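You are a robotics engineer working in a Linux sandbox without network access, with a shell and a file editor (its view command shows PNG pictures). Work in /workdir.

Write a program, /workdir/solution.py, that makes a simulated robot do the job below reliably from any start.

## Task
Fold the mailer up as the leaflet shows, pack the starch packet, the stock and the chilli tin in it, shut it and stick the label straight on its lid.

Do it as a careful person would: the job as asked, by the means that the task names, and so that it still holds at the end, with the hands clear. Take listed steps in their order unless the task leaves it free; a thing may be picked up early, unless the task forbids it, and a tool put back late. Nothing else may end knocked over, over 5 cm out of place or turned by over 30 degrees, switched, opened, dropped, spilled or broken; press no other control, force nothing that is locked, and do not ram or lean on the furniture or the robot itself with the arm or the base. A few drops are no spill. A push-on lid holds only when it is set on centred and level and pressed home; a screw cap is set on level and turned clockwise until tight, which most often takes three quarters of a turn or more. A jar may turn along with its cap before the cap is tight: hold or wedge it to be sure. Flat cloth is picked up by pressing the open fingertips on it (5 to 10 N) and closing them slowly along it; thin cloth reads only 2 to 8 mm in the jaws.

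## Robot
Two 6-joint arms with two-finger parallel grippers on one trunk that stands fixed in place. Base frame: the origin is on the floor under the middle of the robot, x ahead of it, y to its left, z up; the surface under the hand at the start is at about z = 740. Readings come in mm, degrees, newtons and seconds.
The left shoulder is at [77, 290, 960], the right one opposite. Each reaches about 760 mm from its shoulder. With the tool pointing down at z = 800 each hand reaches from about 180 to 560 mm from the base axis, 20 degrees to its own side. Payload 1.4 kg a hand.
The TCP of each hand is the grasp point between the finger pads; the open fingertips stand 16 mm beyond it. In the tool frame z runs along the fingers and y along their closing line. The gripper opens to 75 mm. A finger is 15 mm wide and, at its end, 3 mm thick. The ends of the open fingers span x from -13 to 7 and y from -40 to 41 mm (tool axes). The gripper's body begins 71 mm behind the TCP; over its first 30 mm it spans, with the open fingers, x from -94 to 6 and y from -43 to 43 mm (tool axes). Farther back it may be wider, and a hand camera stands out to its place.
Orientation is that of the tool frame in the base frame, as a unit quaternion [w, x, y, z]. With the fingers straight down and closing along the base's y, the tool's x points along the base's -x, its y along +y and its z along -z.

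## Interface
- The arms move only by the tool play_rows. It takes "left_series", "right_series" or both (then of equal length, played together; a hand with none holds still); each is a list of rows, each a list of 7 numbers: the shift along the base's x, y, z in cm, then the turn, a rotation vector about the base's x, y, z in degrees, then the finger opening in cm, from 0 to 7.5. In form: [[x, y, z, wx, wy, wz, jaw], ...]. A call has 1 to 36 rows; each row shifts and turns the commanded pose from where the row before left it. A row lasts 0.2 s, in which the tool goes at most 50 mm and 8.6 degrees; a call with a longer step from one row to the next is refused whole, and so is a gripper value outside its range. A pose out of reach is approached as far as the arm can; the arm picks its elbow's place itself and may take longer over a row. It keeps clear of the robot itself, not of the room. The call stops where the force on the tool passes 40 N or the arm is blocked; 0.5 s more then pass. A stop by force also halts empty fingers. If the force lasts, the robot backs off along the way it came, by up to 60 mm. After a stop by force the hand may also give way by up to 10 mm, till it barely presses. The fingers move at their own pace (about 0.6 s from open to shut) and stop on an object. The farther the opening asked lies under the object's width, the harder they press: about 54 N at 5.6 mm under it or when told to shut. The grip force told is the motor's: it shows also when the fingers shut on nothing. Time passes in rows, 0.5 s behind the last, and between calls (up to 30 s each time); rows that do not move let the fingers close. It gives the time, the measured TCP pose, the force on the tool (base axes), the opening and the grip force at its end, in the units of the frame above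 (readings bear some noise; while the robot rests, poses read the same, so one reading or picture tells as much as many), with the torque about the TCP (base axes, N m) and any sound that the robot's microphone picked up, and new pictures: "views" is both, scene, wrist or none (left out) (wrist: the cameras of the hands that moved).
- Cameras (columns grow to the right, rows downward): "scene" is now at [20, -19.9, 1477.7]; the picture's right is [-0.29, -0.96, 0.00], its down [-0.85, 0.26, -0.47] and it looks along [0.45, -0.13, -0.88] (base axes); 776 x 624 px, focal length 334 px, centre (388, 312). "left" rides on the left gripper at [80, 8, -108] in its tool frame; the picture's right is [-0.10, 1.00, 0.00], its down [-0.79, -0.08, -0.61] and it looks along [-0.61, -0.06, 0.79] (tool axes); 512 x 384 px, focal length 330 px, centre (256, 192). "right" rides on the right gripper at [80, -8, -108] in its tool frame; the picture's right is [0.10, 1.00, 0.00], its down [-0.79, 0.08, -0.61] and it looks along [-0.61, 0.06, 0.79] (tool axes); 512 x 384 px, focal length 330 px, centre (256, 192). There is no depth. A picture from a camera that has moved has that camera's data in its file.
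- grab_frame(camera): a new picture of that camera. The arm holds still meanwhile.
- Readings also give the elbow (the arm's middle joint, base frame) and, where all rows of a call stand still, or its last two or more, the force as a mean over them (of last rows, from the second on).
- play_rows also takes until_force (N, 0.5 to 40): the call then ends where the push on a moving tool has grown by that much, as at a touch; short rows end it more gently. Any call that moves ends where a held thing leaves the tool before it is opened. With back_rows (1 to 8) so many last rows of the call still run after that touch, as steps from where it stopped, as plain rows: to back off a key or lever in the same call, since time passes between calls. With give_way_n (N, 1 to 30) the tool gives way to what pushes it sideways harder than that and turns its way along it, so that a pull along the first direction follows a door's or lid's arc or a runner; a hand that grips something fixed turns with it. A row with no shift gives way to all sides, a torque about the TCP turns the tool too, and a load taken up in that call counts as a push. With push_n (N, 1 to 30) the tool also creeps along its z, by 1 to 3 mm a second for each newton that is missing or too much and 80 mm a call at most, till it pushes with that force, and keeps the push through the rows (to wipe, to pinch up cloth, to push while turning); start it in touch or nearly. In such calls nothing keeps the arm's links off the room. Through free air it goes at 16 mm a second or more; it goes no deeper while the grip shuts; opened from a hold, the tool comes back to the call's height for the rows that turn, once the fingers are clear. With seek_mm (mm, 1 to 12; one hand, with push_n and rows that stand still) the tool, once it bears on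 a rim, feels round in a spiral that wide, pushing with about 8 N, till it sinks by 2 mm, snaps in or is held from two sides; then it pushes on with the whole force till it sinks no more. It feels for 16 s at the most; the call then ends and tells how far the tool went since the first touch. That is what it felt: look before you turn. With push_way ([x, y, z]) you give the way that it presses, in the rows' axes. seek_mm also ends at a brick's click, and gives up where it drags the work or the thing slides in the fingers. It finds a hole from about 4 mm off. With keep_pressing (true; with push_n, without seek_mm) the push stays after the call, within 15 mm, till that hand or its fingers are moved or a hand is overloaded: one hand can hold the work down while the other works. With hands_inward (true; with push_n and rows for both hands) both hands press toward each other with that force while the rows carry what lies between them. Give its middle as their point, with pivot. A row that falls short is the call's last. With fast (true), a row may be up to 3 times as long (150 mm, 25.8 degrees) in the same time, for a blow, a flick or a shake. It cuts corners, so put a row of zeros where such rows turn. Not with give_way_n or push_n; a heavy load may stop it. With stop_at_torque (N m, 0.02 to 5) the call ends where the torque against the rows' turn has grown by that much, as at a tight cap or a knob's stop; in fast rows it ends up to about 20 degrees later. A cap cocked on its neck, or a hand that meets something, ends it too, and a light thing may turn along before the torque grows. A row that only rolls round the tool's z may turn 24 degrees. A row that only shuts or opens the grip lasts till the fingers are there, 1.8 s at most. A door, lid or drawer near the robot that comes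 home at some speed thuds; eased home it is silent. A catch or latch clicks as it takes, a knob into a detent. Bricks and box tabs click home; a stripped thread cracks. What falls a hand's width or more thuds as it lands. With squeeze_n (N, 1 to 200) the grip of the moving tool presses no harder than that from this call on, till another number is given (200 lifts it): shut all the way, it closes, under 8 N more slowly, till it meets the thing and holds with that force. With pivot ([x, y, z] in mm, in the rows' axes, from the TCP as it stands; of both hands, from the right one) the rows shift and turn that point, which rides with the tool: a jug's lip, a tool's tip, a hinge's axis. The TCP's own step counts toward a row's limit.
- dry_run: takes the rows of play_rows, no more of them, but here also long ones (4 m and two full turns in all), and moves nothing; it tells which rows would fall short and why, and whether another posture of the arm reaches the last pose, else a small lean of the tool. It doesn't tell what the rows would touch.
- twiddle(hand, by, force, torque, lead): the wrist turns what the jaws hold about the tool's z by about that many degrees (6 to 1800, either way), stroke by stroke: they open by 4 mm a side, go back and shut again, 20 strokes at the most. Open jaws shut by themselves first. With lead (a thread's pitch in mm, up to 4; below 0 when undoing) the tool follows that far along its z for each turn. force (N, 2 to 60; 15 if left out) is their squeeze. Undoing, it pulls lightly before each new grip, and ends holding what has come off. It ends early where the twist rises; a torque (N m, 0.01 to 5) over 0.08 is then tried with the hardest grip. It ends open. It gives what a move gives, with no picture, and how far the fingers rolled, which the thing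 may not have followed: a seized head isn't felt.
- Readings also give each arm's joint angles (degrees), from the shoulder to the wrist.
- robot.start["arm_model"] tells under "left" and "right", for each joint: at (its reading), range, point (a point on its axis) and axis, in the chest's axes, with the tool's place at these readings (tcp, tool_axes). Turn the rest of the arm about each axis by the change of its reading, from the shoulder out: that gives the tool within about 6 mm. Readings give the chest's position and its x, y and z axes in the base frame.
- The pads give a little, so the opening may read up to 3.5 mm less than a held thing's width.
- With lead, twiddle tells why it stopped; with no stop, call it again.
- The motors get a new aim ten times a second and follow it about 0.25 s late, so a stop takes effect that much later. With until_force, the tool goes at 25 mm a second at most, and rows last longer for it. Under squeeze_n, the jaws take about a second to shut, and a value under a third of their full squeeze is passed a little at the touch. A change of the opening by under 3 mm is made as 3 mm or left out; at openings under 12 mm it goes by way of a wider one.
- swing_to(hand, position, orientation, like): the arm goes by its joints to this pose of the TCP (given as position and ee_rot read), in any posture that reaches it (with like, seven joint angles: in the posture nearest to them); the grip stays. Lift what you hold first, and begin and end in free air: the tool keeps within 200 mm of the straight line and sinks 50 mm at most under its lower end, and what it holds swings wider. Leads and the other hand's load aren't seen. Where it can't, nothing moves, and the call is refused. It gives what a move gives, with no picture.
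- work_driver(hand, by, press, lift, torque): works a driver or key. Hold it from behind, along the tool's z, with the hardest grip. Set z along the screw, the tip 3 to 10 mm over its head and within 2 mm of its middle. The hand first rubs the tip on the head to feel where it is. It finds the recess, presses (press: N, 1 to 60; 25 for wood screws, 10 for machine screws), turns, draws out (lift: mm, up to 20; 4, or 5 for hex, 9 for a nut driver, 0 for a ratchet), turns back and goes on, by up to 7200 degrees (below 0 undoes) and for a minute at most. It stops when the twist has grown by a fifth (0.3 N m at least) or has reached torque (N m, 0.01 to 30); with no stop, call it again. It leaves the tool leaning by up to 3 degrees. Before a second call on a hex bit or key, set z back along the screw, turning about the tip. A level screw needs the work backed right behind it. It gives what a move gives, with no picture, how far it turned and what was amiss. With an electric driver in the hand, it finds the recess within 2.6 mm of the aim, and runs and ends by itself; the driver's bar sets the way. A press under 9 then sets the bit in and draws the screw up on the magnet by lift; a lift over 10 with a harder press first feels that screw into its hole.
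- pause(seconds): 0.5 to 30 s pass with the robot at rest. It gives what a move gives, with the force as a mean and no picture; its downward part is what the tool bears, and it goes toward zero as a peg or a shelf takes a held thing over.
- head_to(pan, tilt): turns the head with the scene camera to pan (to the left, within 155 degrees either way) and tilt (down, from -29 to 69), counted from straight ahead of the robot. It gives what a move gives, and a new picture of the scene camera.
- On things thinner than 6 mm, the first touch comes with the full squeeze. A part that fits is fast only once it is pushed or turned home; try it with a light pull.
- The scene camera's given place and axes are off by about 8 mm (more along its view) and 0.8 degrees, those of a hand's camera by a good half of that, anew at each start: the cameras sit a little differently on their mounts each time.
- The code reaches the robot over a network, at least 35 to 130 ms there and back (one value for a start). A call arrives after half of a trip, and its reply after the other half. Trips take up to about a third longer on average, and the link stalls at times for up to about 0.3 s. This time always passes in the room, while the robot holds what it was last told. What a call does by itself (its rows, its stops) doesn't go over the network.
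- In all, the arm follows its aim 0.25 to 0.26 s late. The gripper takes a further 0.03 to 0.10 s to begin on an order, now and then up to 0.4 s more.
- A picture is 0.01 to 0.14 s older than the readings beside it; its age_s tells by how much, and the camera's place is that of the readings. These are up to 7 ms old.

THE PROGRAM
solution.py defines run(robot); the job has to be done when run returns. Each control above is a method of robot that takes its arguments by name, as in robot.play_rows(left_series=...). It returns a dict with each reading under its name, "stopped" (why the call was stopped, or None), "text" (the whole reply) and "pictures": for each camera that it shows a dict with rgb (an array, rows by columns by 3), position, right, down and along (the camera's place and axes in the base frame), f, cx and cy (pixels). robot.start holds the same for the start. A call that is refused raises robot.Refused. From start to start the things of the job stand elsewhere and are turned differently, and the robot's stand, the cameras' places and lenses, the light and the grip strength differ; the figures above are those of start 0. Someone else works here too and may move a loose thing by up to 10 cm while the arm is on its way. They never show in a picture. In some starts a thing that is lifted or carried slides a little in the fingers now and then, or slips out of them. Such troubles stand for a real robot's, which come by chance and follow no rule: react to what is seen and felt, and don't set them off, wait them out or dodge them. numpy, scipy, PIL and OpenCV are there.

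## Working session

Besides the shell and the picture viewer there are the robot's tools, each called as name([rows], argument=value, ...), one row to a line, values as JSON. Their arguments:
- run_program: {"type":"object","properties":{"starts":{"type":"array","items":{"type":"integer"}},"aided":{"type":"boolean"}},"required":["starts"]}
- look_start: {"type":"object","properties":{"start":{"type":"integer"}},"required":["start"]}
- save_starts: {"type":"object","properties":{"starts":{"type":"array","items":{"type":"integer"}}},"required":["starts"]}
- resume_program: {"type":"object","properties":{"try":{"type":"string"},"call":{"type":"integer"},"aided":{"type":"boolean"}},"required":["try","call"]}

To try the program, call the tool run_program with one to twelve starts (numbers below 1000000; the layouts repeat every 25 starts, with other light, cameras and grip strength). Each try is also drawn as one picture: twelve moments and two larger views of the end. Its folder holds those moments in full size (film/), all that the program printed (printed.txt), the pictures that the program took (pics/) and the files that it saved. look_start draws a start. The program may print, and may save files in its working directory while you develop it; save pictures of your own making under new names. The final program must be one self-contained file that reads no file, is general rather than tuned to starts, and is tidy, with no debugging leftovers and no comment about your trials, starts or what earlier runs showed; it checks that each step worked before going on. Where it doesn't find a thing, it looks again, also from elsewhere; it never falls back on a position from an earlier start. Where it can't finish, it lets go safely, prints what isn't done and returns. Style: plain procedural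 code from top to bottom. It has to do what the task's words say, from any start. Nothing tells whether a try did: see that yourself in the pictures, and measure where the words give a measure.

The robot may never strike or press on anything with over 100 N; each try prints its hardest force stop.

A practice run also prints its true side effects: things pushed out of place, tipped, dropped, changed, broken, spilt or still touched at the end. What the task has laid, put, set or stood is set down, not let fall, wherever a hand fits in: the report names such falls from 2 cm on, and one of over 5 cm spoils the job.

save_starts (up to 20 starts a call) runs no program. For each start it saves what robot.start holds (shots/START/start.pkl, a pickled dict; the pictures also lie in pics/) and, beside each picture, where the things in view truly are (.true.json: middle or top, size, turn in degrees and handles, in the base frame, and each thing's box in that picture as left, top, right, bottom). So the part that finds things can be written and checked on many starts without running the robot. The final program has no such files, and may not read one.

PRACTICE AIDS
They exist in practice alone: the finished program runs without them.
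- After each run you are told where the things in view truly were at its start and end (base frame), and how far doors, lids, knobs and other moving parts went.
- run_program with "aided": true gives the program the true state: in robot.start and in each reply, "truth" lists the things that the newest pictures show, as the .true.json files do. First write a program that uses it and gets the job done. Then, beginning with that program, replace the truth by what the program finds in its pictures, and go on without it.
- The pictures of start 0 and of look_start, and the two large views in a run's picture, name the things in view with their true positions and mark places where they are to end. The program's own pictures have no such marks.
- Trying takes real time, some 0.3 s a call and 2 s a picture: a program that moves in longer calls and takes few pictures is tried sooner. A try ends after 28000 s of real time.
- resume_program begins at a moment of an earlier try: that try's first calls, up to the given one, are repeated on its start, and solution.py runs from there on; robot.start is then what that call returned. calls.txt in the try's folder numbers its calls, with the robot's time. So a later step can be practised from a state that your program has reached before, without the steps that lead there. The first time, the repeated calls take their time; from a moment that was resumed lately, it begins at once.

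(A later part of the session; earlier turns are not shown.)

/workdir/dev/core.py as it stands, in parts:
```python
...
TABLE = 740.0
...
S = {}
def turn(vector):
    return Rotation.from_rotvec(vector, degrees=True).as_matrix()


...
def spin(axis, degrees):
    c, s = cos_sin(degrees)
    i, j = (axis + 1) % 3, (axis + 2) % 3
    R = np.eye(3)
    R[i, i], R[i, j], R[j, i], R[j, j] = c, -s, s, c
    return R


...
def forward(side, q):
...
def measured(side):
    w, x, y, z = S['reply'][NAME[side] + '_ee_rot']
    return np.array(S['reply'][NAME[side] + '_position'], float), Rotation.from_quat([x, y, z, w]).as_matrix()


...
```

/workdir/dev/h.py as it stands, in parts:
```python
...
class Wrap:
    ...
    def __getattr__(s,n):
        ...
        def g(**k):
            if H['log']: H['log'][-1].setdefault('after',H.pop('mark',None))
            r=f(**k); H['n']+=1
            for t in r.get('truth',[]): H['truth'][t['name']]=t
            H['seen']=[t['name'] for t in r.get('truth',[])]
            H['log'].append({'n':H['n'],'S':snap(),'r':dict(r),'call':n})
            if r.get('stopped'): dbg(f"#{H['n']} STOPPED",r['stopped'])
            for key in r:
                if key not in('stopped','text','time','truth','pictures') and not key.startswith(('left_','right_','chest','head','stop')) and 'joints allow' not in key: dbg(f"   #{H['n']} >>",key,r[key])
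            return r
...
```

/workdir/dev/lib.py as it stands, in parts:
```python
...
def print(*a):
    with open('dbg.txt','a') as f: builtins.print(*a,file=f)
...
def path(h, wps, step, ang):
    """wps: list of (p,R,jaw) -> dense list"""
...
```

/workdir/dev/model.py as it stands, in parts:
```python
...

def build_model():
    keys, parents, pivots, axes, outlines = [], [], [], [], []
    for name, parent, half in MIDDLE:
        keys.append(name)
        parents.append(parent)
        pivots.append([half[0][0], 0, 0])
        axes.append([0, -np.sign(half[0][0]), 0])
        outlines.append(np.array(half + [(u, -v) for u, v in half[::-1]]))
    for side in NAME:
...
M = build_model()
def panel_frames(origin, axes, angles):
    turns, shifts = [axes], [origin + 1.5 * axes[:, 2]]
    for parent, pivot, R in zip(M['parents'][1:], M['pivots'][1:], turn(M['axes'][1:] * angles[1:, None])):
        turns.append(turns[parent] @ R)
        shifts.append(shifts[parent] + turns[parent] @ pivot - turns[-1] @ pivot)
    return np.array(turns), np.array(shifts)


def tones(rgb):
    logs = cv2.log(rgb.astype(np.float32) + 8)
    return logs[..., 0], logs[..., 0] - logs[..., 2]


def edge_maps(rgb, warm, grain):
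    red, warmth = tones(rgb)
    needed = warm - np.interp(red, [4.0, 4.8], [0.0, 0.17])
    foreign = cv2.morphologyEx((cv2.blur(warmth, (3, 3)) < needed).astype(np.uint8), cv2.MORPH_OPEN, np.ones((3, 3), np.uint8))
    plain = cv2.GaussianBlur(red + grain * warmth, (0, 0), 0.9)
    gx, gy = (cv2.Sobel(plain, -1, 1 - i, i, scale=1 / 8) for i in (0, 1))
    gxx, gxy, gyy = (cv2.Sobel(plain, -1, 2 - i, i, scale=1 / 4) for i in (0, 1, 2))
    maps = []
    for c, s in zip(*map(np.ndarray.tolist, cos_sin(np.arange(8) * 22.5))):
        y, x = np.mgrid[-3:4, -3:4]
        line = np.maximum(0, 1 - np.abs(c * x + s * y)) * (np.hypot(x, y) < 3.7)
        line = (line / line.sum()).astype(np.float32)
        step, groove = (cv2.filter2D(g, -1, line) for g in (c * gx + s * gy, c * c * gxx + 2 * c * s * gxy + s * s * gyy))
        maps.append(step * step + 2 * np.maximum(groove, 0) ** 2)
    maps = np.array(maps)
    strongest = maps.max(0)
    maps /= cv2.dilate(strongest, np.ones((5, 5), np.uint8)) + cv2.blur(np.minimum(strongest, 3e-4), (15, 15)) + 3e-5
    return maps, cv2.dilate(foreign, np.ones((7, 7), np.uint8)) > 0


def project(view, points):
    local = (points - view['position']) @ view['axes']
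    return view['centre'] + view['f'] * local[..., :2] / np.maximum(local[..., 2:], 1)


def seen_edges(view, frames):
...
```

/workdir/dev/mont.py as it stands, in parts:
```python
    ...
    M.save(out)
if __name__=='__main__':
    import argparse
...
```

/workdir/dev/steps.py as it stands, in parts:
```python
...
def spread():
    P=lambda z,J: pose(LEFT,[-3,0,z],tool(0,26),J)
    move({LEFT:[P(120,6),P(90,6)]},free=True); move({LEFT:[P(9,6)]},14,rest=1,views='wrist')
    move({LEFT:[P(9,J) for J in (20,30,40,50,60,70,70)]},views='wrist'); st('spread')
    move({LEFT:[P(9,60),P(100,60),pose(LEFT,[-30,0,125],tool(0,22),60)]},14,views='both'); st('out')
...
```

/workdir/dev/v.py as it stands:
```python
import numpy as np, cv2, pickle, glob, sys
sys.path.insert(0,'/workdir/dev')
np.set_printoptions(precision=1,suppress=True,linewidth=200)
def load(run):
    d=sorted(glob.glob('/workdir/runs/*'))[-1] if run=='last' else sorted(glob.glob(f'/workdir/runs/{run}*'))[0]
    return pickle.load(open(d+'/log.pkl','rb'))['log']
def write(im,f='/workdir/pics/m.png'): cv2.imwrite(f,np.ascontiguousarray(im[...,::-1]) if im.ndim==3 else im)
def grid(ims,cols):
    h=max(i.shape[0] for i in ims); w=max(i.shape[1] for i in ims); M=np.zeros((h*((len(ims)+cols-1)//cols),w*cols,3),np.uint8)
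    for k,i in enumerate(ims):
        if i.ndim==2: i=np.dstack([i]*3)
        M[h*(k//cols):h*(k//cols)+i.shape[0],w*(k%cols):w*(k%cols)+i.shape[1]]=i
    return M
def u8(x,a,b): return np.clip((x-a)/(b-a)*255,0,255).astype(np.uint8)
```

View /workdir/pics/m.png

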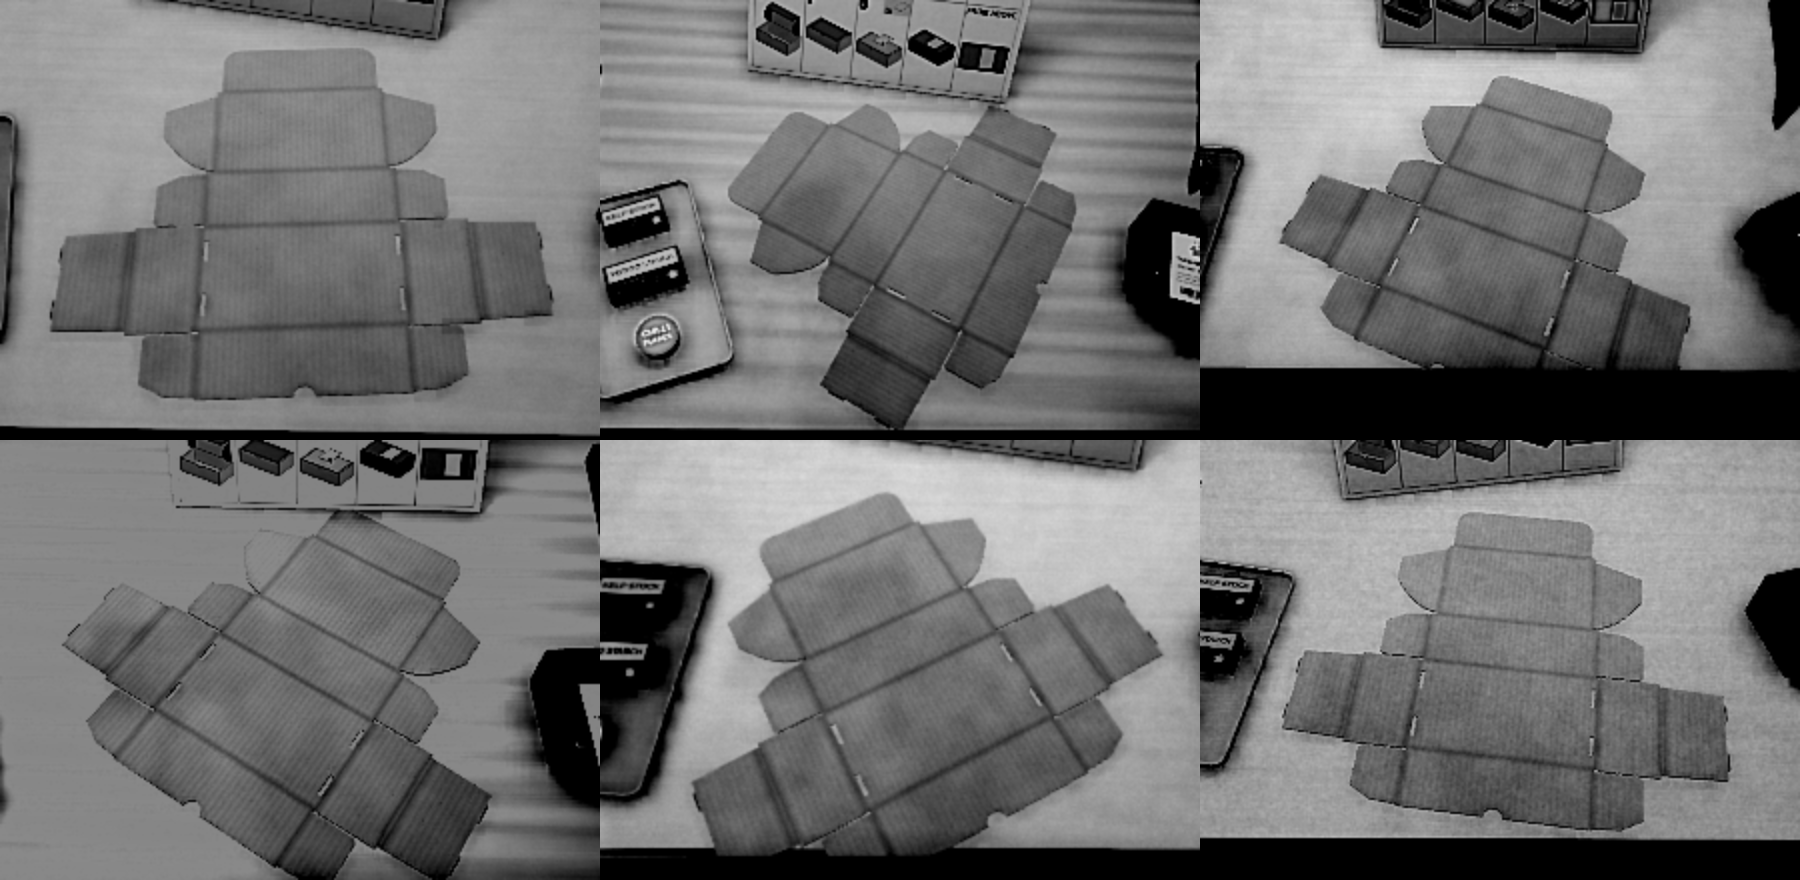

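```bash
cd /workdir; cat > /tmp/t1.py <<'E'
import sys,time; sys.path.insert(0,'dev')
from v import *
from model import *
np.set_printoptions(precision=2)
ims=[]
for run,cam,n,warm,al in (('056_start12','left',3,.38,.6),('056_start5','scene',2,.24,.6),('044','right',170,.44,.6),('044','scene',179,.44,.6),('050','right',194,.44,.6),('050','scene',195,.44,.6),('030','left',60,.44,.6),('041','right',133,.44,.6)):
    L=load(run); p=min([e for e in L if cam in e['r'].get('pictures',{})],key=lambda e:abs(e['n']-n))['r']['pictures'][cam]
    p=p['rgb']
    if cam=='scene': p=p[200:392,260:516]
    t=time.time(); m,fo=edge_maps(p,warm,al); print(time.time()-t,np.percentile(tones(p)[1],[50,70,90]))
    e=u8(m.max(0),0,1); e=np.dstack([e,e,e]); e[fo]=e[fo]//3+np.array([0,0,90],np.uint8)
    if cam=='scene': p,e=(cv2.resize(x,None,fx=2,fy=2) for x in (p,e))
    ims+=[p,e]
write(cv2.resize(grid(ims,4),None,fx=.85,fy=.85,interpolation=cv2.INTER_AREA))
E
python3 /tmp/t1.py
```

```text
0.07136106491088867 [0.33 0.35 0.37]
0.012905359268188477 [0.22 0.24 0.27]
0.05707097053527832 [0.32 0.41 0.54]
0.013195037841796875 [0.37 0.42 0.47]
0.05022549629211426 [0.26 0.4  0.57]
0.011580228805541992 [0.34 0.39 0.47]
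0.05261111259460449 [0.36 0.42 0.49]
0.09149479866027832 [0.47 0.54 0.66]
```

View /workdir/pics/m.png

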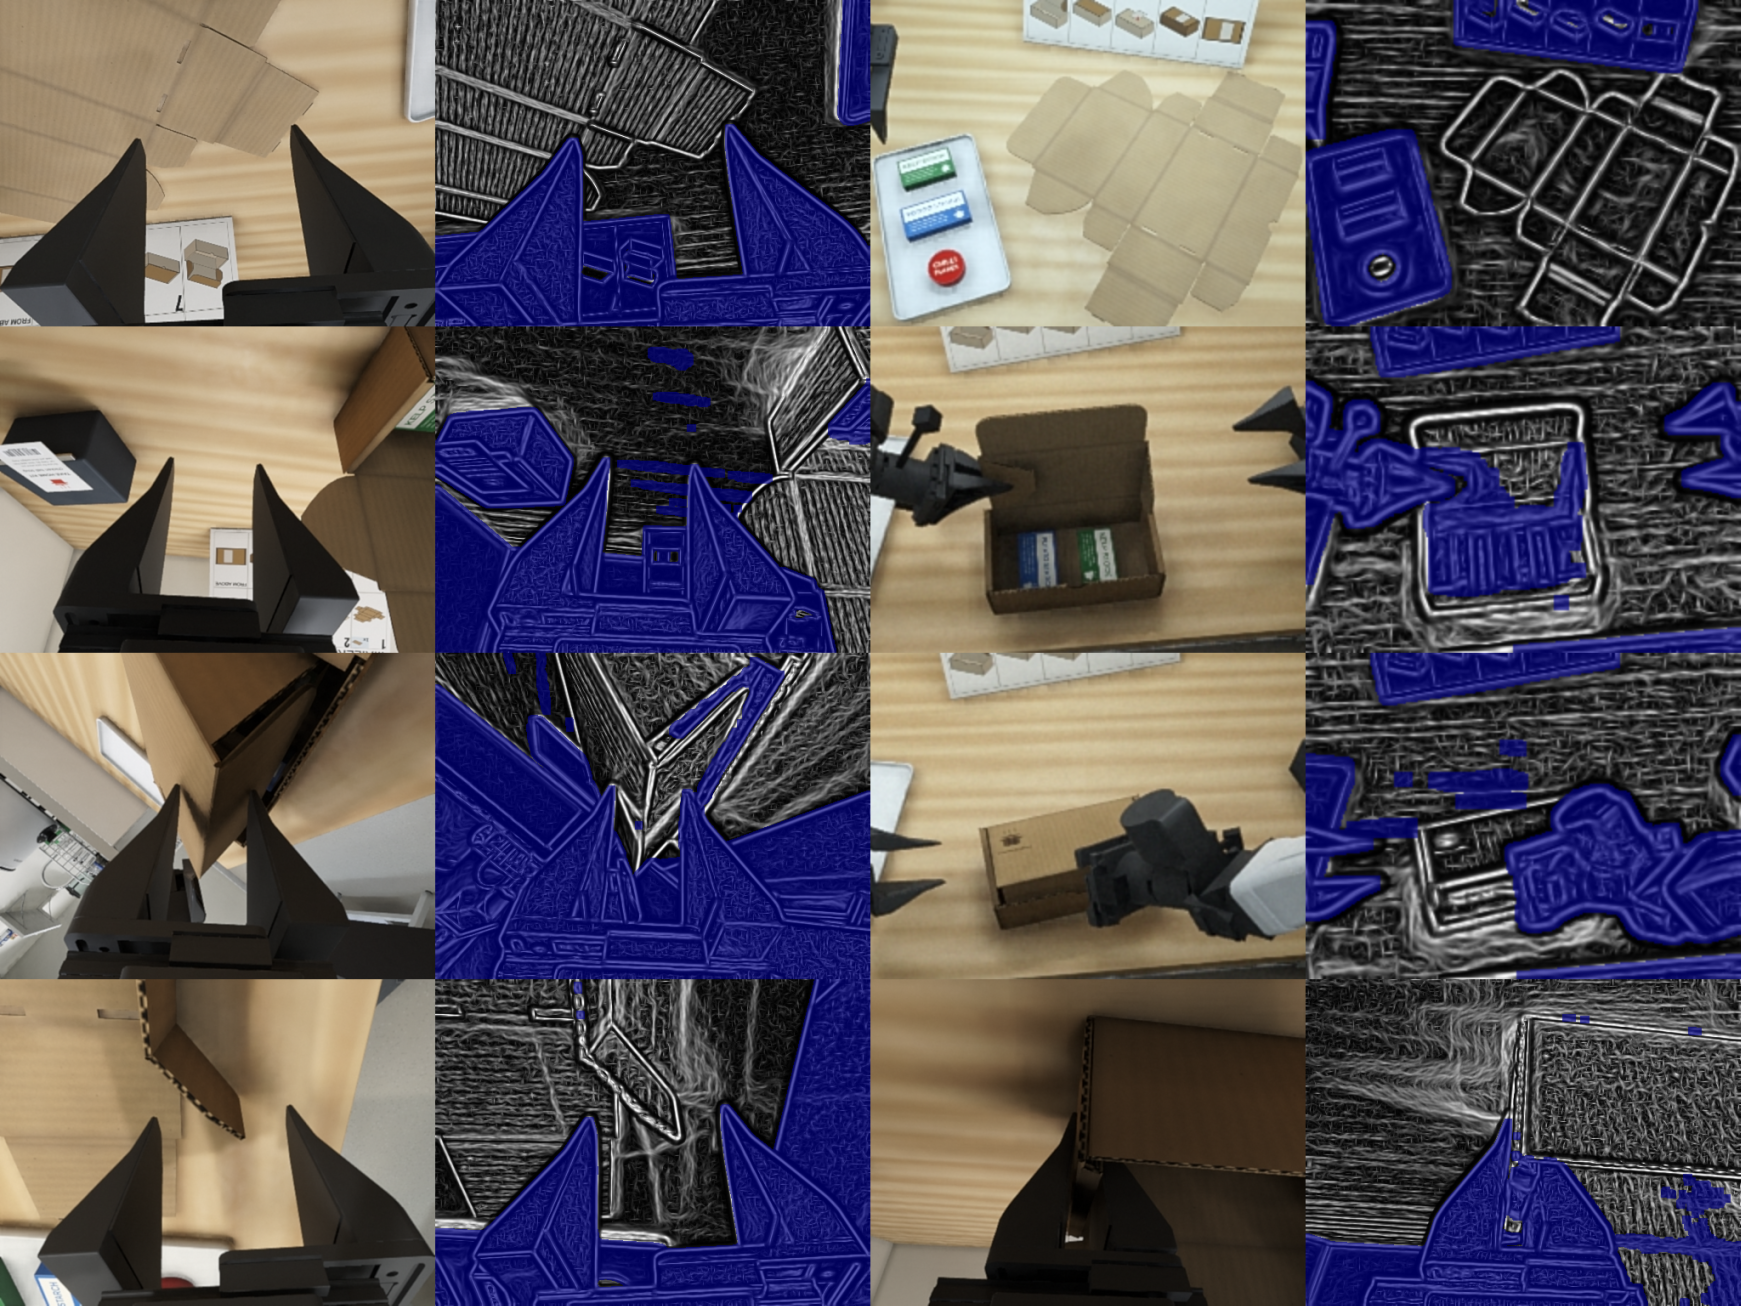

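```bash
cd /workdir; python3 - <<'E'
s=open('dev/model.py').read()
s=s.replace("np.interp(red, [4.0, 4.8], [0.0, 0.17])","np.interp(red, [4.0, 4.8], [0.07, 0.2])")
s=s.replace("cv2.blur(np.minimum(strongest, 3e-4), (15, 15)) + 3e-5","2 * cv2.blur(np.minimum(strongest, 4e-4), (15, 15)) + 1e-4")
s=s.replace("    return maps, cv2.dilate(foreign, np.ones((7, 7), np.uint8)) > 0","    return maps, cv2.dilate(foreign, np.ones((5, 5), np.uint8)) > 0")
s+='''

def make_view(picture, warm, grain, halve):
    rgb, scale = picture['rgb'], 0.5 if halve else 1.0
    view = dict(position=np.array(picture['position'], float), axes=np.array([picture['right'], picture['down'], picture['along']]).T,
                f=picture['f'] * scale, centre=np.array([picture['cx'], picture['cy']]) * scale - 0.5)
    if halve:
        rgb = cv2.resize(rgb, None, fx=0.5, fy=0.5, interpolation=cv2.INTER_AREA)
    else:
        corner = np.clip(project(view, np.array([450.0, 0, TABLE])) - [190, 150], 0, None).astype(int)
        rgb = rgb[corner[1]:corner[1] + 300, corner[0]:corner[0] + 380]
        view['centre'] = view['centre'] - corner
    sharp, foreign = edge_maps(rgb, warm, grain)
    foreign[[0, -1]] = foreign[:, [0, -1]] = True
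    sharp[:, foreign] = 0
    broad = np.array([cv2.GaussianBlur(cv2.dilate(m, np.ones((3, 3), np.uint8)), (0, 0), 1.5) for m in sharp])
    return dict(view, rgb=rgb, foreign=foreign, sharp=sharp, fine=(sharp - 0.25) * ~foreign, broad=(broad - 0.25) * ~foreign, pivot=view['position'])


def nudged(view, twist):
    R = turn(twist[3:])
    return dict(view, position=view['pivot'] + twist[:3] + R @ (view['position'] - view['pivot']), axes=R @ view['axes'], pivot=view['pivot'] + twist[:3])


def mailer_axes(x):
    return spin(2, x[5]) @ spin(1, x[4]) @ spin(0, x[3])


HINGES, VIEWS = 6, 6 + len(M['keys'])


def linearise(views, x):
    """The model's visible edge points in each view, with the change of their pixels per unit of each entry of x."""
    frames = turns, shifts = panel_frames(x[:3], mailer_axes(x), x[HINGES:VIEWS])
    hinge_axes, hinge_points = np.einsum('kij,kj->ki', turns, M['axes']), np.einsum('kij,kj->ki', turns, M['pivots']) + shifts
    found = []
    for i, view in enumerate(views):
        own = slice(VIEWS + 6 * i, VIEWS + 6 * i + 6)
        view = nudged(view, x[own])
        edges = seen_edges(view, frames)
        inside = ((edges['pixels'] > -25) & (edges['pixels'] < np.add(view['foreign'].shape[::-1], 25))).all(1)
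        edges = {key: value[inside] for key, value in edges.items()}
        points = edges['points'][:, None]
        motion = np.zeros((len(points), len(x), 3))
        motion[:, :3] = np.eye(3)
        motion[:, 3:6] = np.radians(np.cross([turns[0][:, 0], spin(2, x[5])[:, 1], [0, 0, 1]], points - x[:3]))
        motion[:, HINGES:VIEWS] = np.radians(np.cross(hinge_axes, points - hinge_points)) * M['carries'][edges['panel'], :, None]
        motion[:, own] = -np.concatenate([motion[:, :3], np.radians(np.cross(np.eye(3), points - view['pivot']))], 1)
        local, motion = (points - view['position']) @ view['axes'], motion @ view['axes']
        edges['slopes'] = view['f'] * (motion[..., :2] - motion[..., 2:] * local[..., :2] / local[..., 2:]) / local[..., 2:]
        edges['weight'] = np.minimum(edges['length'] * 9, 8) / 4
        found.append(edges)
    return found


def lookup(maps, bins, pixels):
    cells = np.clip(pixels + 0.5, 0, np.array(maps.shape[:0:-1], pixels.dtype) - 1).astype(np.int32)
    return maps[bins, cells[..., 1], cells[..., 0]]


def agreement(views, found, kind='fine'):
    return sum(lookup(view[kind], edges['bins'], edges['pixels']) @ edges['weight'] for view, edges in zip(views, found))


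def refine(views, x, mean, inverse_cov, widths=(4, 3, 2, 1.5, 1.2, 1, 1)):
    offsets = np.arange(-8, 8.1, 0.5)
    for width in widths:
        normal, pull = inverse_cov.copy(), inverse_cov @ (mean - x)
        for view, edges in zip(views, linearise(views, x)):
            if not len(edges['bins']):
                continue
            spots = (edges['pixels'][:, None] + offsets[:, None] * edges['normals'][:, None]).astype(np.float32)
            height, breadth = view['foreign'].shape
            rows = np.clip(spots[..., 1], 0, height - 1) + height * edges['bins'][:, None].astype(np.float32)
            profile = cv2.remap(view['sharp'].reshape(-1, breadth), spots[..., 0], rows, cv2.INTER_LINEAR) ** 2
            peak = (profile * np.exp(-offsets ** 2 / (2 * width ** 2))).argmax(1)
            profile *= np.abs(offsets - offsets[peak, None]) <= 1.5
            miss = profile @ offsets / (profile.sum(1) + 1e-9)
            weight = edges['weight'] * profile.max(1) * np.exp(-miss ** 2 / (2 * (1.3 * width) ** 2)) / max(width, 1.2) ** 2
            slopes = np.einsum('npi,ni->np', edges['slopes'], edges['normals'])
            normal += slopes.T * weight @ slopes
            pull += slopes.T @ (weight * miss)
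        x = x + np.linalg.solve(normal, pull)
    return x, normal


def search(views, x, spread, count, rng, keep):
    found = linearise(views, x)
    steps = (rng.standard_normal((count, len(x))) @ spread.T).astype(np.float32)
    steps[0] = 0
    scores = 0
    for view, edges in zip(views, found):
        few = slice(None, None, 1 + len(edges['bins']) // 130)
        slopes = edges['slopes'][few].astype(np.float32)
        pixels = edges['pixels'][few].astype(np.float32) + np.tensordot(steps, slopes, (1, 1))
        scores = scores + lookup(view['broad'], edges['bins'][few], pixels) @ edges['weight'][few] * few.step
    return x + steps[np.argsort(-scores)[:keep]]
'''
open('dev/model.py','w').write(s)
E
cat >> dev/v.py <<'E'
def overlay(views,x,scale=2):
    from model import linearise,lookup
    ims=[]
    for v,e in zip(views,linearise(views,x)):
        k=scale if v['rgb'].shape[1]==256 else scale*1.5
        im=cv2.resize(v['rgb'],None,fx=k,fy=k,interpolation=cv2.INTER_CUBIC); im=(255*(im/255.)**.7).astype(np.uint8)
        sc=lookup(v['fine'],e['bins'],e['pixels'])
        for p,n,s in zip(e['pixels'],e['normals'],sc):
            c=(0,255,0) if s>.05 else (90,90,255) if s==0 else (255,0,0); d=np.array([-n[1],n[0]])*1.5; q=(p+.5)*k-.5
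            cv2.line(im,tuple(((q-d)*16).astype(int)),tuple(((q+d)*16).astype(int)),c,1,cv2.LINE_AA,4)
        if k!=scale and len(e['pixels']):
            c=np.clip((np.median(e['pixels'],0)*k-[128*scale,96*scale]).astype(int),0,None); im=im[c[1]:c[1]+int(192*scale),c[0]:c[0]+int(256*scale)]
        ims.append(im)
    return ims
E
cat > /tmp/t2.py <<'E'
import sys,time; sys.path.insert(0,'dev')
from v import *
from model import *
rng=np.random.default_rng(0); out=[]; ims=[]
for st in (1,5,8,12,17,27):
    L=load(f'056_start{st}'); t=[t for t in L[-1]['r']['truth'] if t['name']=='mailer'][0]
    for cam in ('left','right'):
        es=[e for e in L if cam in e['r'].get('pictures',{})]
        warm=np.percentile([np.percentile(tones(e['r']['pictures'][cam]['rgb'])[1],80) for e in es],50)
        for e in es[:-1]:
            r=e['r']; t0=time.time(); v=make_view(r['pictures'][cam],warm,.6,True); S['reply']=r; p,R=measured(1 if cam=='left' else -1); v['pivot']=p+R@[2,0,16]
            x0=np.zeros(VIEWS+6); x0[:3]=*t['centre'][:2],740; x0[5]=t['yaw']+90
            sg=np.full(len(x0),1e-3); sg[VIEWS:]=[7,7,7,3,3,3]; W=np.diag(sg**-2.)
            c=[refine([v],search([v],y,np.diag(sg)*.3,500,rng,1)[0],x0,W) for y in search([v],x0,np.diag(sg),8000,rng,8)]
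            sc=[agreement([v],linearise([v],y))-.5*(y-x0)@W@(y-x0) for y,_ in c]; x,N=c[int(np.argmax(sc))]
            ed=linearise([v],x)[0]; f=lookup(v['fine'],ed['bins'],ed['pixels']); q=(f>.05).sum()/max(1,(f!=0).sum())
            out.append(dict(st=st,cam=cam,n=e['n'],x=x,N=N[VIEWS:,VIEWS:],q=q,cnt=(f>.05).sum(),view={k:v[k] for k in('position','axes','f','centre','pivot','rgb')},joints=np.delete(r[cam+'_joint angles'],2),F=r[cam+'_wrist_force'],p=p,R=R,width=r[cam+'_width']))
            if st==12 and cam=='left':
                print(e['n'],x[VIEWS:],np.sqrt(np.diag(np.linalg.inv(N)))[VIEWS:],round(q,2),(f>.05).sum(),np.sort(sc)[::-1][:5],round(time.time()-t0,2)); ims+=overlay([v],x,1.5)
pickle.dump(out,open('/tmp/cal.pkl','wb')); write(grid(ims[:15],5))
print(np.histogram([o['q'] for o in out],np.arange(0,1.01,.1))[0])
E
time python3 /tmp/t2.py
```

```text
3 [ 2.4  7.2 -8.   2.8  2.9 -0.1] [1.5 1.6 2.2 0.4 0.6 0.3] 0.71 193 [64. 64. 64. 64. 64.] 0.3
4 [ 3.6  7.7 -9.   3.8  2.4  0.7] [1.5 1.1 1.9 0.3 0.4 0.3] 0.64 193 [58.4 58.4 58.4 58.3 58.2] 0.4
5 [ 4.9  6.3 -8.   2.3  2.5 -0.7] [0.9 1.  1.1 0.4 0.6 0.3] 0.65 139 [47.4 47.1 46.6 46.6 46.6] 0.41
6 [  7.3   6.9 -13.8   3.3   2.8   1.2] [1.4 1.3 1.2 0.2 0.3 0.5] 0.62 170 [56.4 55.9 54.9 54.6 54.6] 0.44
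7 [ 4.4  8.1 -5.3  3.9  2.2  0.3] [0.7 0.8 1.  0.2 0.3 0.2] 0.7 286 [88.  87.1 87.1 86.9 86.9] 0.42
8 [ 3.8  6.  -6.1  2.8  2.1 -0.8] [0.9 0.7 1.1 0.3 0.4 0.2] 0.62 226 [63.3 62.4 62.2 62.1 62.1] 0.38
9 [ 9.6  7.9 -7.2  4.5  1.6  0.8] [0.7 0.8 1.5 0.3 0.3 0.2] 0.56 214 [50.8 50.8 50.7 50.7 50.7] 0.37
10 [ 1.5 -2.5 -8.5  1.8  3.8 -0.4] [1.6 1.  1.2 0.3 0.2 0.4] 0.8 362 [90.3 90.3 90.3 90.2 90.2] 0.35
11 [  4.6   1.3 -18.    1.6   3.7   0.7] [0.6 0.7 1.  0.2 0.2 0.2] 0.68 294 [66.4 66.4 66.4 63.4 62.7] 0.36
12 [  8.1  -6.6 -12.1   1.1   4.2  -0. ] [1.2 0.8 1.6 0.2 0.4 0.3] 0.69 222 [57.3 57.1 57.  56.3 56.1] 0.32
13 [  5.    4.3 -14.1   2.3   3.5   0.5] [1.  0.9 1.3 0.2 0.3 0.2] 0.66 224 [78.7 78.1 77.1 76.7 76.7] 0.32
14 [  2.1   5.8 -10.5   3.5   2.8   0.5] [0.8 1.4 1.3 0.5 0.4 0.3] 0.61 132 [35.6 35.4 35.1 35.1 35. ] 0.42
15 [  2.8  15.  -12.4  -1.1   3.5  -1.3] [1.4 1.8 2.  0.9 0.8 0.4] 0.6 86 [19.2 18.7 18.6 18.5 18.5] 0.44
16 [  4.9  -5.4 -11.8  -0.5   4.1  -1.6] [0.8 1.1 1.3 0.5 0.2 0.2] 0.74 252 [75.2 75.2 75.2 75.2 75.2] 0.56
17 [  5.1  10.  -17.3   3.    3.1   0.3] [0.9 1.7 1.6 0.6 0.5 0.4] 0.58 117 [25.6 25.6 24.8 24.8 24.8] 0.44
18 [ 1.3  7.6 -9.8  2.5  3.3 -0.1] [1.4 1.1 1.3 0.4 0.5 0.4] 0.67 116 [46.7 46.7 46.7 46.7 46.7] 0.46
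19 [ 2.5  7.2 -8.2  2.9  3.  -0.2] [1.6 1.7 2.3 0.4 0.6 0.4] 0.68 179 [59.1 59.  58.9 58.9 58.9] 0.48
[ 0  0  0  0  1 17 63 88 31  4]
real	1m29.014s
user	2m51.436s
sys	0m0.930s
```

View /workdir/pics/m.png

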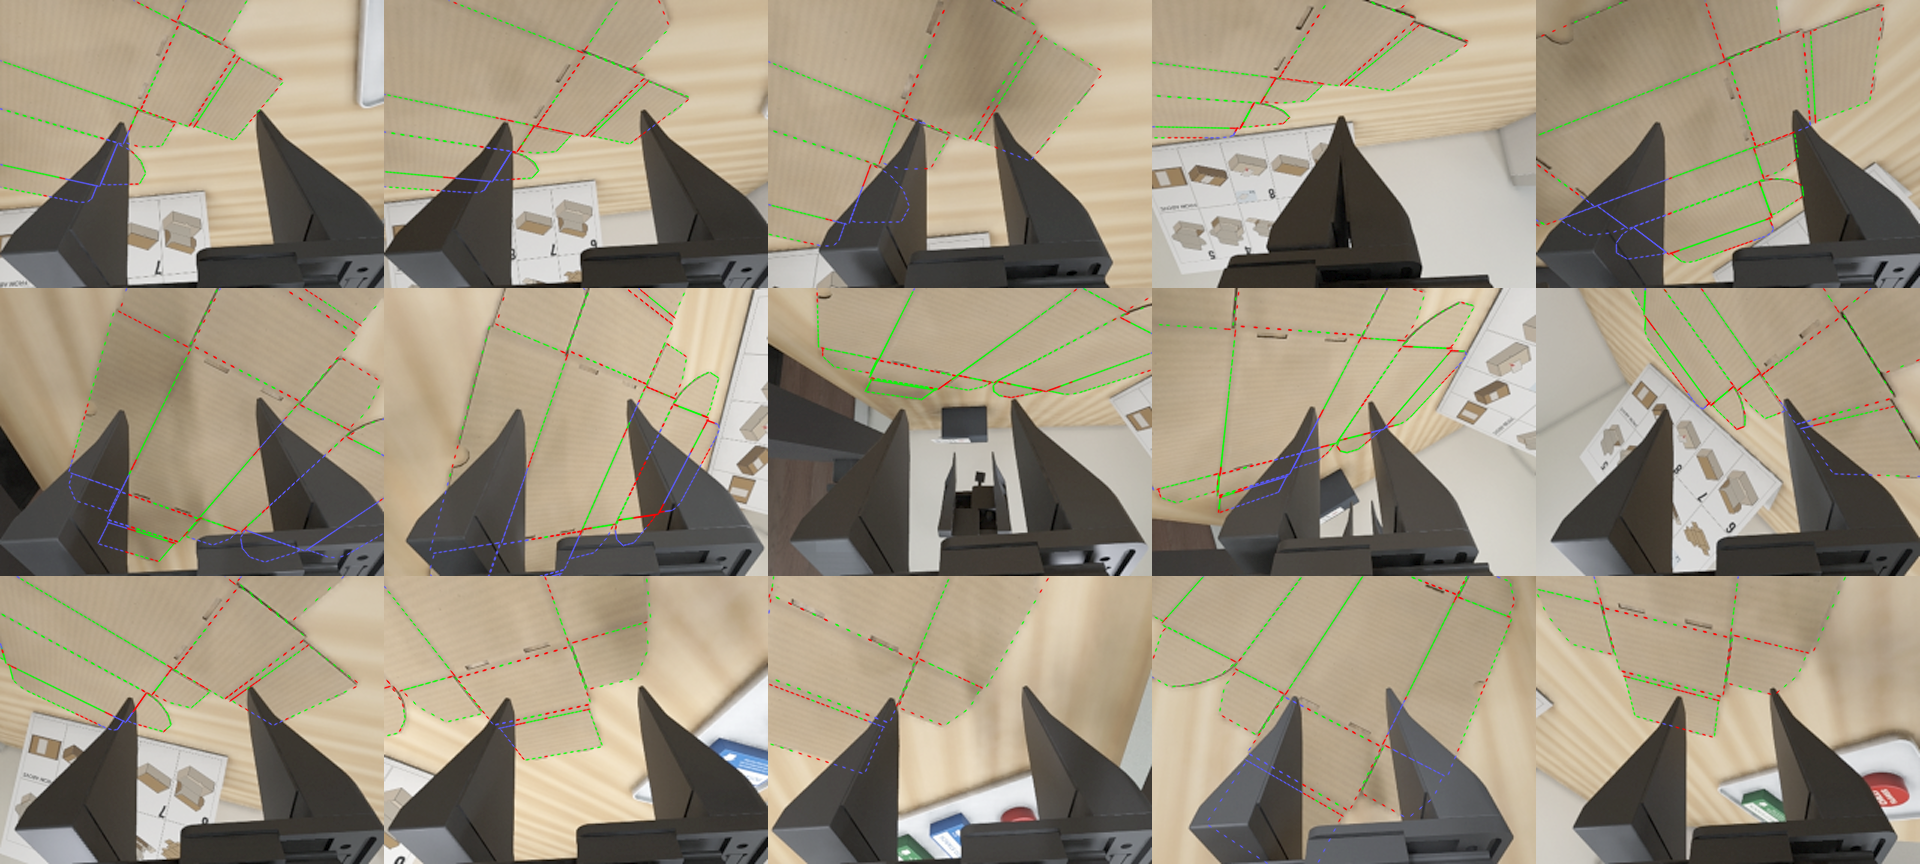

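```bash
cd /workdir; cat > /tmp/t3.py <<'E'
import sys,time; sys.path.insert(0,'dev')
from v import *
from model import *
out=pickle.load(open('/tmp/cal.pkl','rb')); s=3.6
U,V=np.meshgrid(np.arange(-145,330,1/s),np.arange(275,60,-1/s)); acc=np.zeros(U.shape); W=np.zeros(U.shape)+1e-9
for o in out:
    if o['q']<.66: continue
    v=nudged(o['view'],o['x'][VIEWS:]); A=mailer_axes(o['x']); red,w=tones(v['rgb']); g=red+.6*w; g=np.clip(g-cv2.medianBlur(u8(g,0,7),21)/255*7,-.15,.15).astype(np.float32)
    ok=cv2.erode((red>4.5).astype(np.uint8),np.ones((7,7))).astype(np.float32)
    for sg in (1,-1):
        P=o['x'][:3]+[0,0,3]+U[...,None]*A[:,0]+sg*V[...,None]*A[:,1]; uv=project(v,P).astype(np.float32); d=v['position']-P; r=np.linalg.norm(d,axis=2)
        k=cv2.remap(ok,uv[...,0],uv[...,1],cv2.INTER_LINEAR)*(d[...,2]/r)**6*(200/r)**2*((-d@v['axes'][:,2])>30)
        acc+=k*cv2.remap(g,uv[...,0],uv[...,1],cv2.INTER_CUBIC); W+=k
im=u8(acc/W,-.1,.1); im=np.dstack([im]*3)
for x in range(-140,330,20): X=int((x+145)*s); im[:12,X]=255,255,0; cv2.putText(im,str(x),(X+2,22),0,.4,(255,255,0))
for y in range(80,275,20): Y=int((275-y)*s); im[Y,:12]=255,255,0; cv2.putText(im,str(y),(14,Y+4),0,.4,(255,255,0))
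for p in M['points']: cv2.circle(im,(int(round((p[0]+145)*s)),int(round((275-p[1])*s))),1,(255,0,0),-1)
write(im)
E
python3 /tmp/t3.py
```

```text
(no output)
```

View /workdir/pics/m.png

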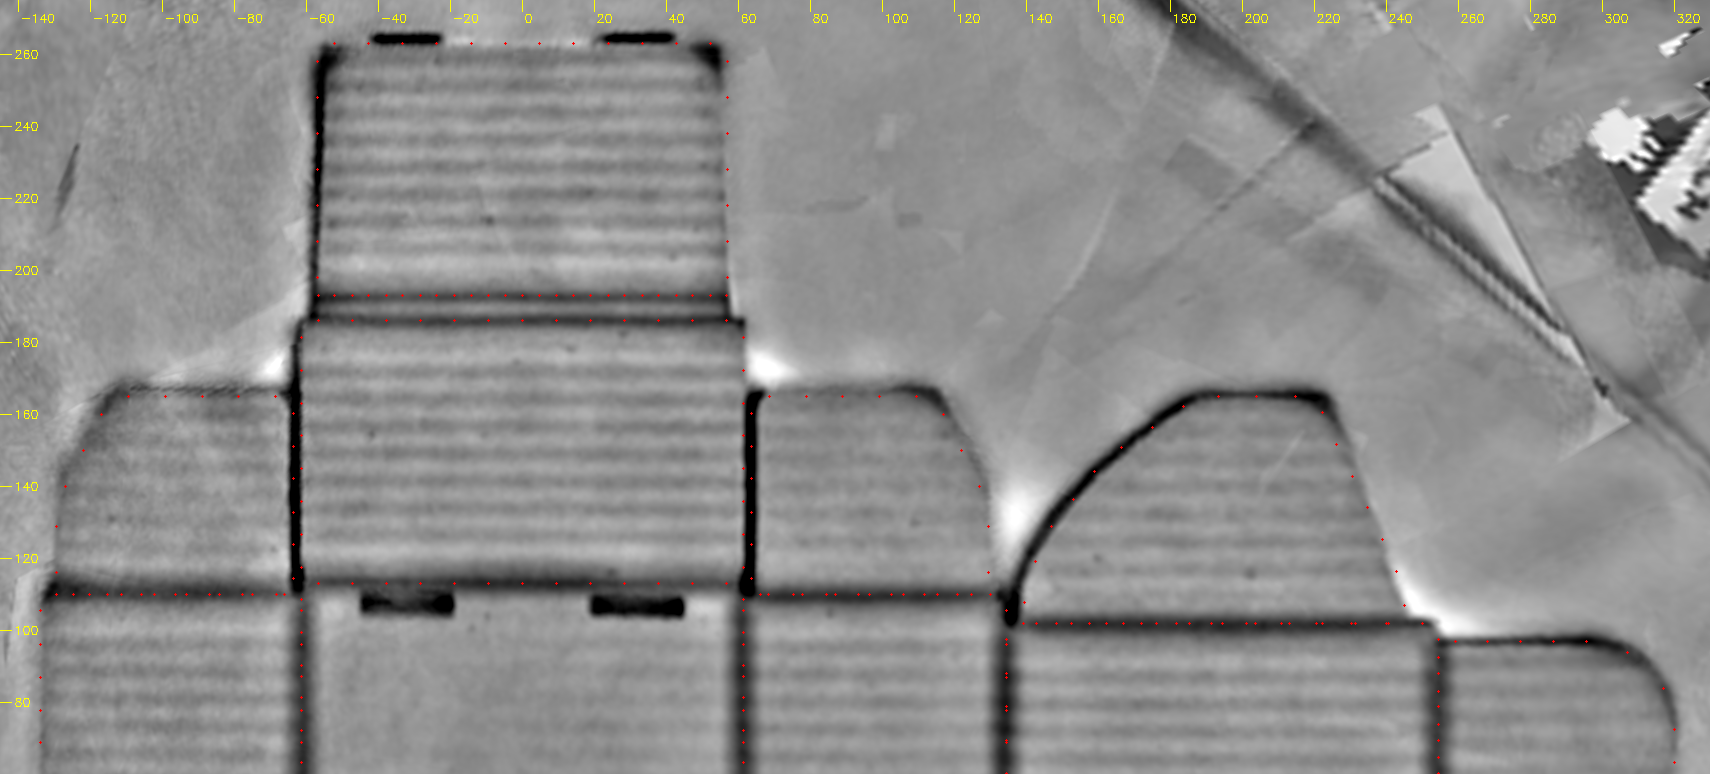

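```bash
cd /workdir; python3 - <<'E'
s=open('dev/model.py').read()
a=s.index("          ('tuck'"); b=s.index('def build_model')
s=s[:a]+'''          ('tuck', 'lid', [(254.5, 98), (300, 98), (314, 91), (320.5, 75)])]
SIDES = [('front ear', 'front', [(-63.5, 110), (-63.5, 167.5), (-115, 167.5), (-126, 152), (-130, 134), (-130, 110)]),
         ('back ear', 'back', [(63.5, 110), (63.5, 167.5), (115, 167.5), (126, 152), (130, 134), (130, 110)]),
         ('outer', 'base', [(-61.5, 113), (-61.5, 186), (61.5, 186), (61.5, 113)]),
         ('top', 'outer', [(-58, 186), (-58, 193), (58, 193), (58, 186)]),
         ('inner', 'top', [(-58, 193), (-55.5, 262.5), (55.5, 262.5), (58, 193)]),
         ('wing', 'lid', [(136, 102), (139.5, 120), (150, 136), (167, 153), (186, 166.5), (224, 166.5), (246, 102)])]


'''+s[b:]
open('dev/model.py','w').write(s)
E
OMP_NUM_THREADS=1 python3 /tmp/t2.py | tail -1
cat > /tmp/t4.py <<'E'
import sys,time; sys.path.insert(0,'dev')
from v import *
from model import *
np.set_printoptions(precision=2)
out=pickle.load(open('/tmp/cal.pkl','rb'))
def basis(o):
    side=1 if o['cam']=='left' else -1; p,R,pts,ax=forward(side,o['joints']); tip=o['view']['pivot']; cam=o['view']['position']
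    Jq=np.hstack([np.radians(np.cross(ax,tip-pts)),ax]).T
    Jm=np.vstack([np.hstack([R.T,np.zeros((3,3))]),np.hstack([np.radians(np.cross(R.T,tip-cam)),R.T])]).T
    g=lambda c:np.cross(ax,(c-pts)/1000)@[0,0,-1]
    return Jq,Jm,g,p,R,pts
def solve(feat,verbose=True,noise=(1.,.25),base=False):
    groups=sorted({(o['st'],o['cam']) for o in out}); starts=sorted({o['st'] for o in out}); nf=feat(out[0]).shape[1]; n=len(groups)*12+len(starts)*3+nf
    prior=np.r_[np.tile([2]*6+[4,4,4,.5,.5,.5],len(groups)),np.tile([.4,.4,.3],len(starts)),[30]*nf]; A=[]; 
    for o in out:
        Jq,Jm=basis(o)[:2]; a=np.zeros((6,n)); k=groups.index((o['st'],o['cam']))*12; a[:,k:k+6]=Jq; a[:,k+6:k+12]=Jm
        k=len(groups)*12+starts.index(o['st'])*3; a[0,k]=a[1,k+1]=a[5,k+2]=1; a[:3,k+2]=np.radians(np.cross([0,0,1],o['view']['pivot']-o['x'][:3]))
        if nf: a[:,-nf:]=feat(o)
        A.append(a)
    w=np.ones(len(out))
    for it in range(5):
        N=np.diag(prior**-2.); b=np.zeros(n); Ws=[np.linalg.inv(np.linalg.inv(o['N'])*.5+np.diag([noise[0]**2]*3+[noise[1]**2]*3)) for o in out]
        for o,a,W,k in zip(out,A,Ws,w): N+=k*a.T@W@a; b+=k*a.T@W@o['x'][VIEWS:]
        th=np.linalg.solve(N,b); r=np.array([o['x'][VIEWS:]-a@th for o,a in zip(out,A)]); c=np.array([x@W@x for x,W in zip(r,Ws)]); w=1/(1+c/15)
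    print('rms',np.sqrt((r**2).mean(0)),'mad',np.median(abs(r),0)*1.48,'chi',np.median(c).round(1),'feat',th[n-nf:],'+-',np.sqrt(np.diag(np.linalg.inv(N)))[n-nf:])
    if verbose:
        for i,g in enumerate(groups): print(g,th[i*12:i*12+6],th[i*12+6:i*12+12])
    return r
if __name__=='__main__':
    print('raw',np.mean([o['x'][VIEWS:] for o in out],0),np.std([o['x'][VIEWS:] for o in out],0))
    solve(lambda o:np.zeros((6,0)),False)
    def f1(o):
        Jq,Jm,g,p,R,pts=basis(o); h=g(p+R@[-15,0,-100]); return (Jq*h)[:,1:]
    solve(f1,False)
    def f2(o):
        Jq,Jm,g,p,R,pts=basis(o); h=g(p+R@[-15,0,-100]); return np.hstack([(Jq*h)[:,1:],(Jq*np.tanh(h/.01))[:,1:],(Jq*g(pts[3]))[:,1:3],(Jq*g(pts[2]))[:,1:2]])
    r=solve(f2)
E
python3 /tmp/t4.py
```

```text
[ 0  0  0  0  1 13 59 83 43  5]
raw [ 0.49  1.63 -3.2   0.25 -0.32  0.43] [4.8  5.89 5.79 1.94 2.22 1.69]
rms [2.13 2.38 2.14 0.52 0.48 0.43] mad [1.6  1.9  1.56 0.37 0.36 0.36] chi 6.4 feat [] +- []
rms [2.13 2.35 2.14 0.51 0.46 0.43] mad [1.61 1.75 1.47 0.36 0.3  0.37] chi 5.7 feat [ 0.05  0.05  4.28 -2.35  0.  ] +- [0.37 0.75 1.03 1.03 3.28]
rms [2.08 2.36 2.11 0.5  0.46 0.43] mad [1.67 1.84 1.42 0.35 0.33 0.38] chi 5.7 feat [-1.5   1.12  4.35 -7.91  0.8   1.76 -0.96  0.01  0.13  0.   -7.77  5.6  10.02] +- [ 1.45  1.89  2.25  1.76 12.53  0.75  0.69  0.04  0.05  0.21  2.03  2.32  2.06]
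(1, 'left') [-1.17 -2.05  2.87 -3.37 -2.25  0.65] [ 5.44  2.9  -2.59  0.4  -0.29 -0.13]
(1, 'right') [ 1.16 -1.22  1.49 -3.78  1.82 -3.94] [ 1.75  0.45 -0.87  0.01 -0.06 -0.26]
(5, 'left') [-0.09  1.23 -1.85  2.72  1.3   0.04] [ 2.73  3.19  2.69  0.34  0.45 -0.12]
(5, 'right') [-0.29 -2.2   3.06 -3.8  -1.04  1.16] [-1.91 -4.   -3.51 -0.17 -0.09  0.22]
(8, 'left') [ 0.41 -0.52  0.74 -0.99  1.66  1.12] [ 0.87  1.46  3.23  0.31 -0.26 -0.12]
(8, 'right') [-0.42  1.27 -1.78  2.17  0.82  1.15] [-3.99 -4.1  11.16 -0.19  0.02  0.23]
(12, 'left') [-0.4   2.6  -3.49  4.22  1.73 -0.51] [-2.52 -0.32  9.64  0.01  0.07  0.03]
(12, 'right') [-0.66  0.99 -1.1   1.45 -0.13 -2.99] [-3.11  3.14  3.43  0.09  0.34 -0.3 ]
(17, 'left') [-0.34  1.01 -1.82  2.37  0.94 -1.9 ] [-1.02  1.08  0.95 -0.38  0.12  0.08]
(17, 'right') [ 0.5  -0.82  1.17 -2.44  1.51 -2.01] [-1.9  -0.93  6.05  0.11  0.06 -0.08]
(27, 'left') [-0.2   0.44 -0.26  0.3   1.19 -1.06] [-6.07 -1.34  6.    0.01 -0.31  0.09]
(27, 'right') [ 0.06 -0.72  0.96 -1.58  0.09 -1.53] [ 1.51 -2.62 -2.92 -0.67  0.2  -0.02]
```

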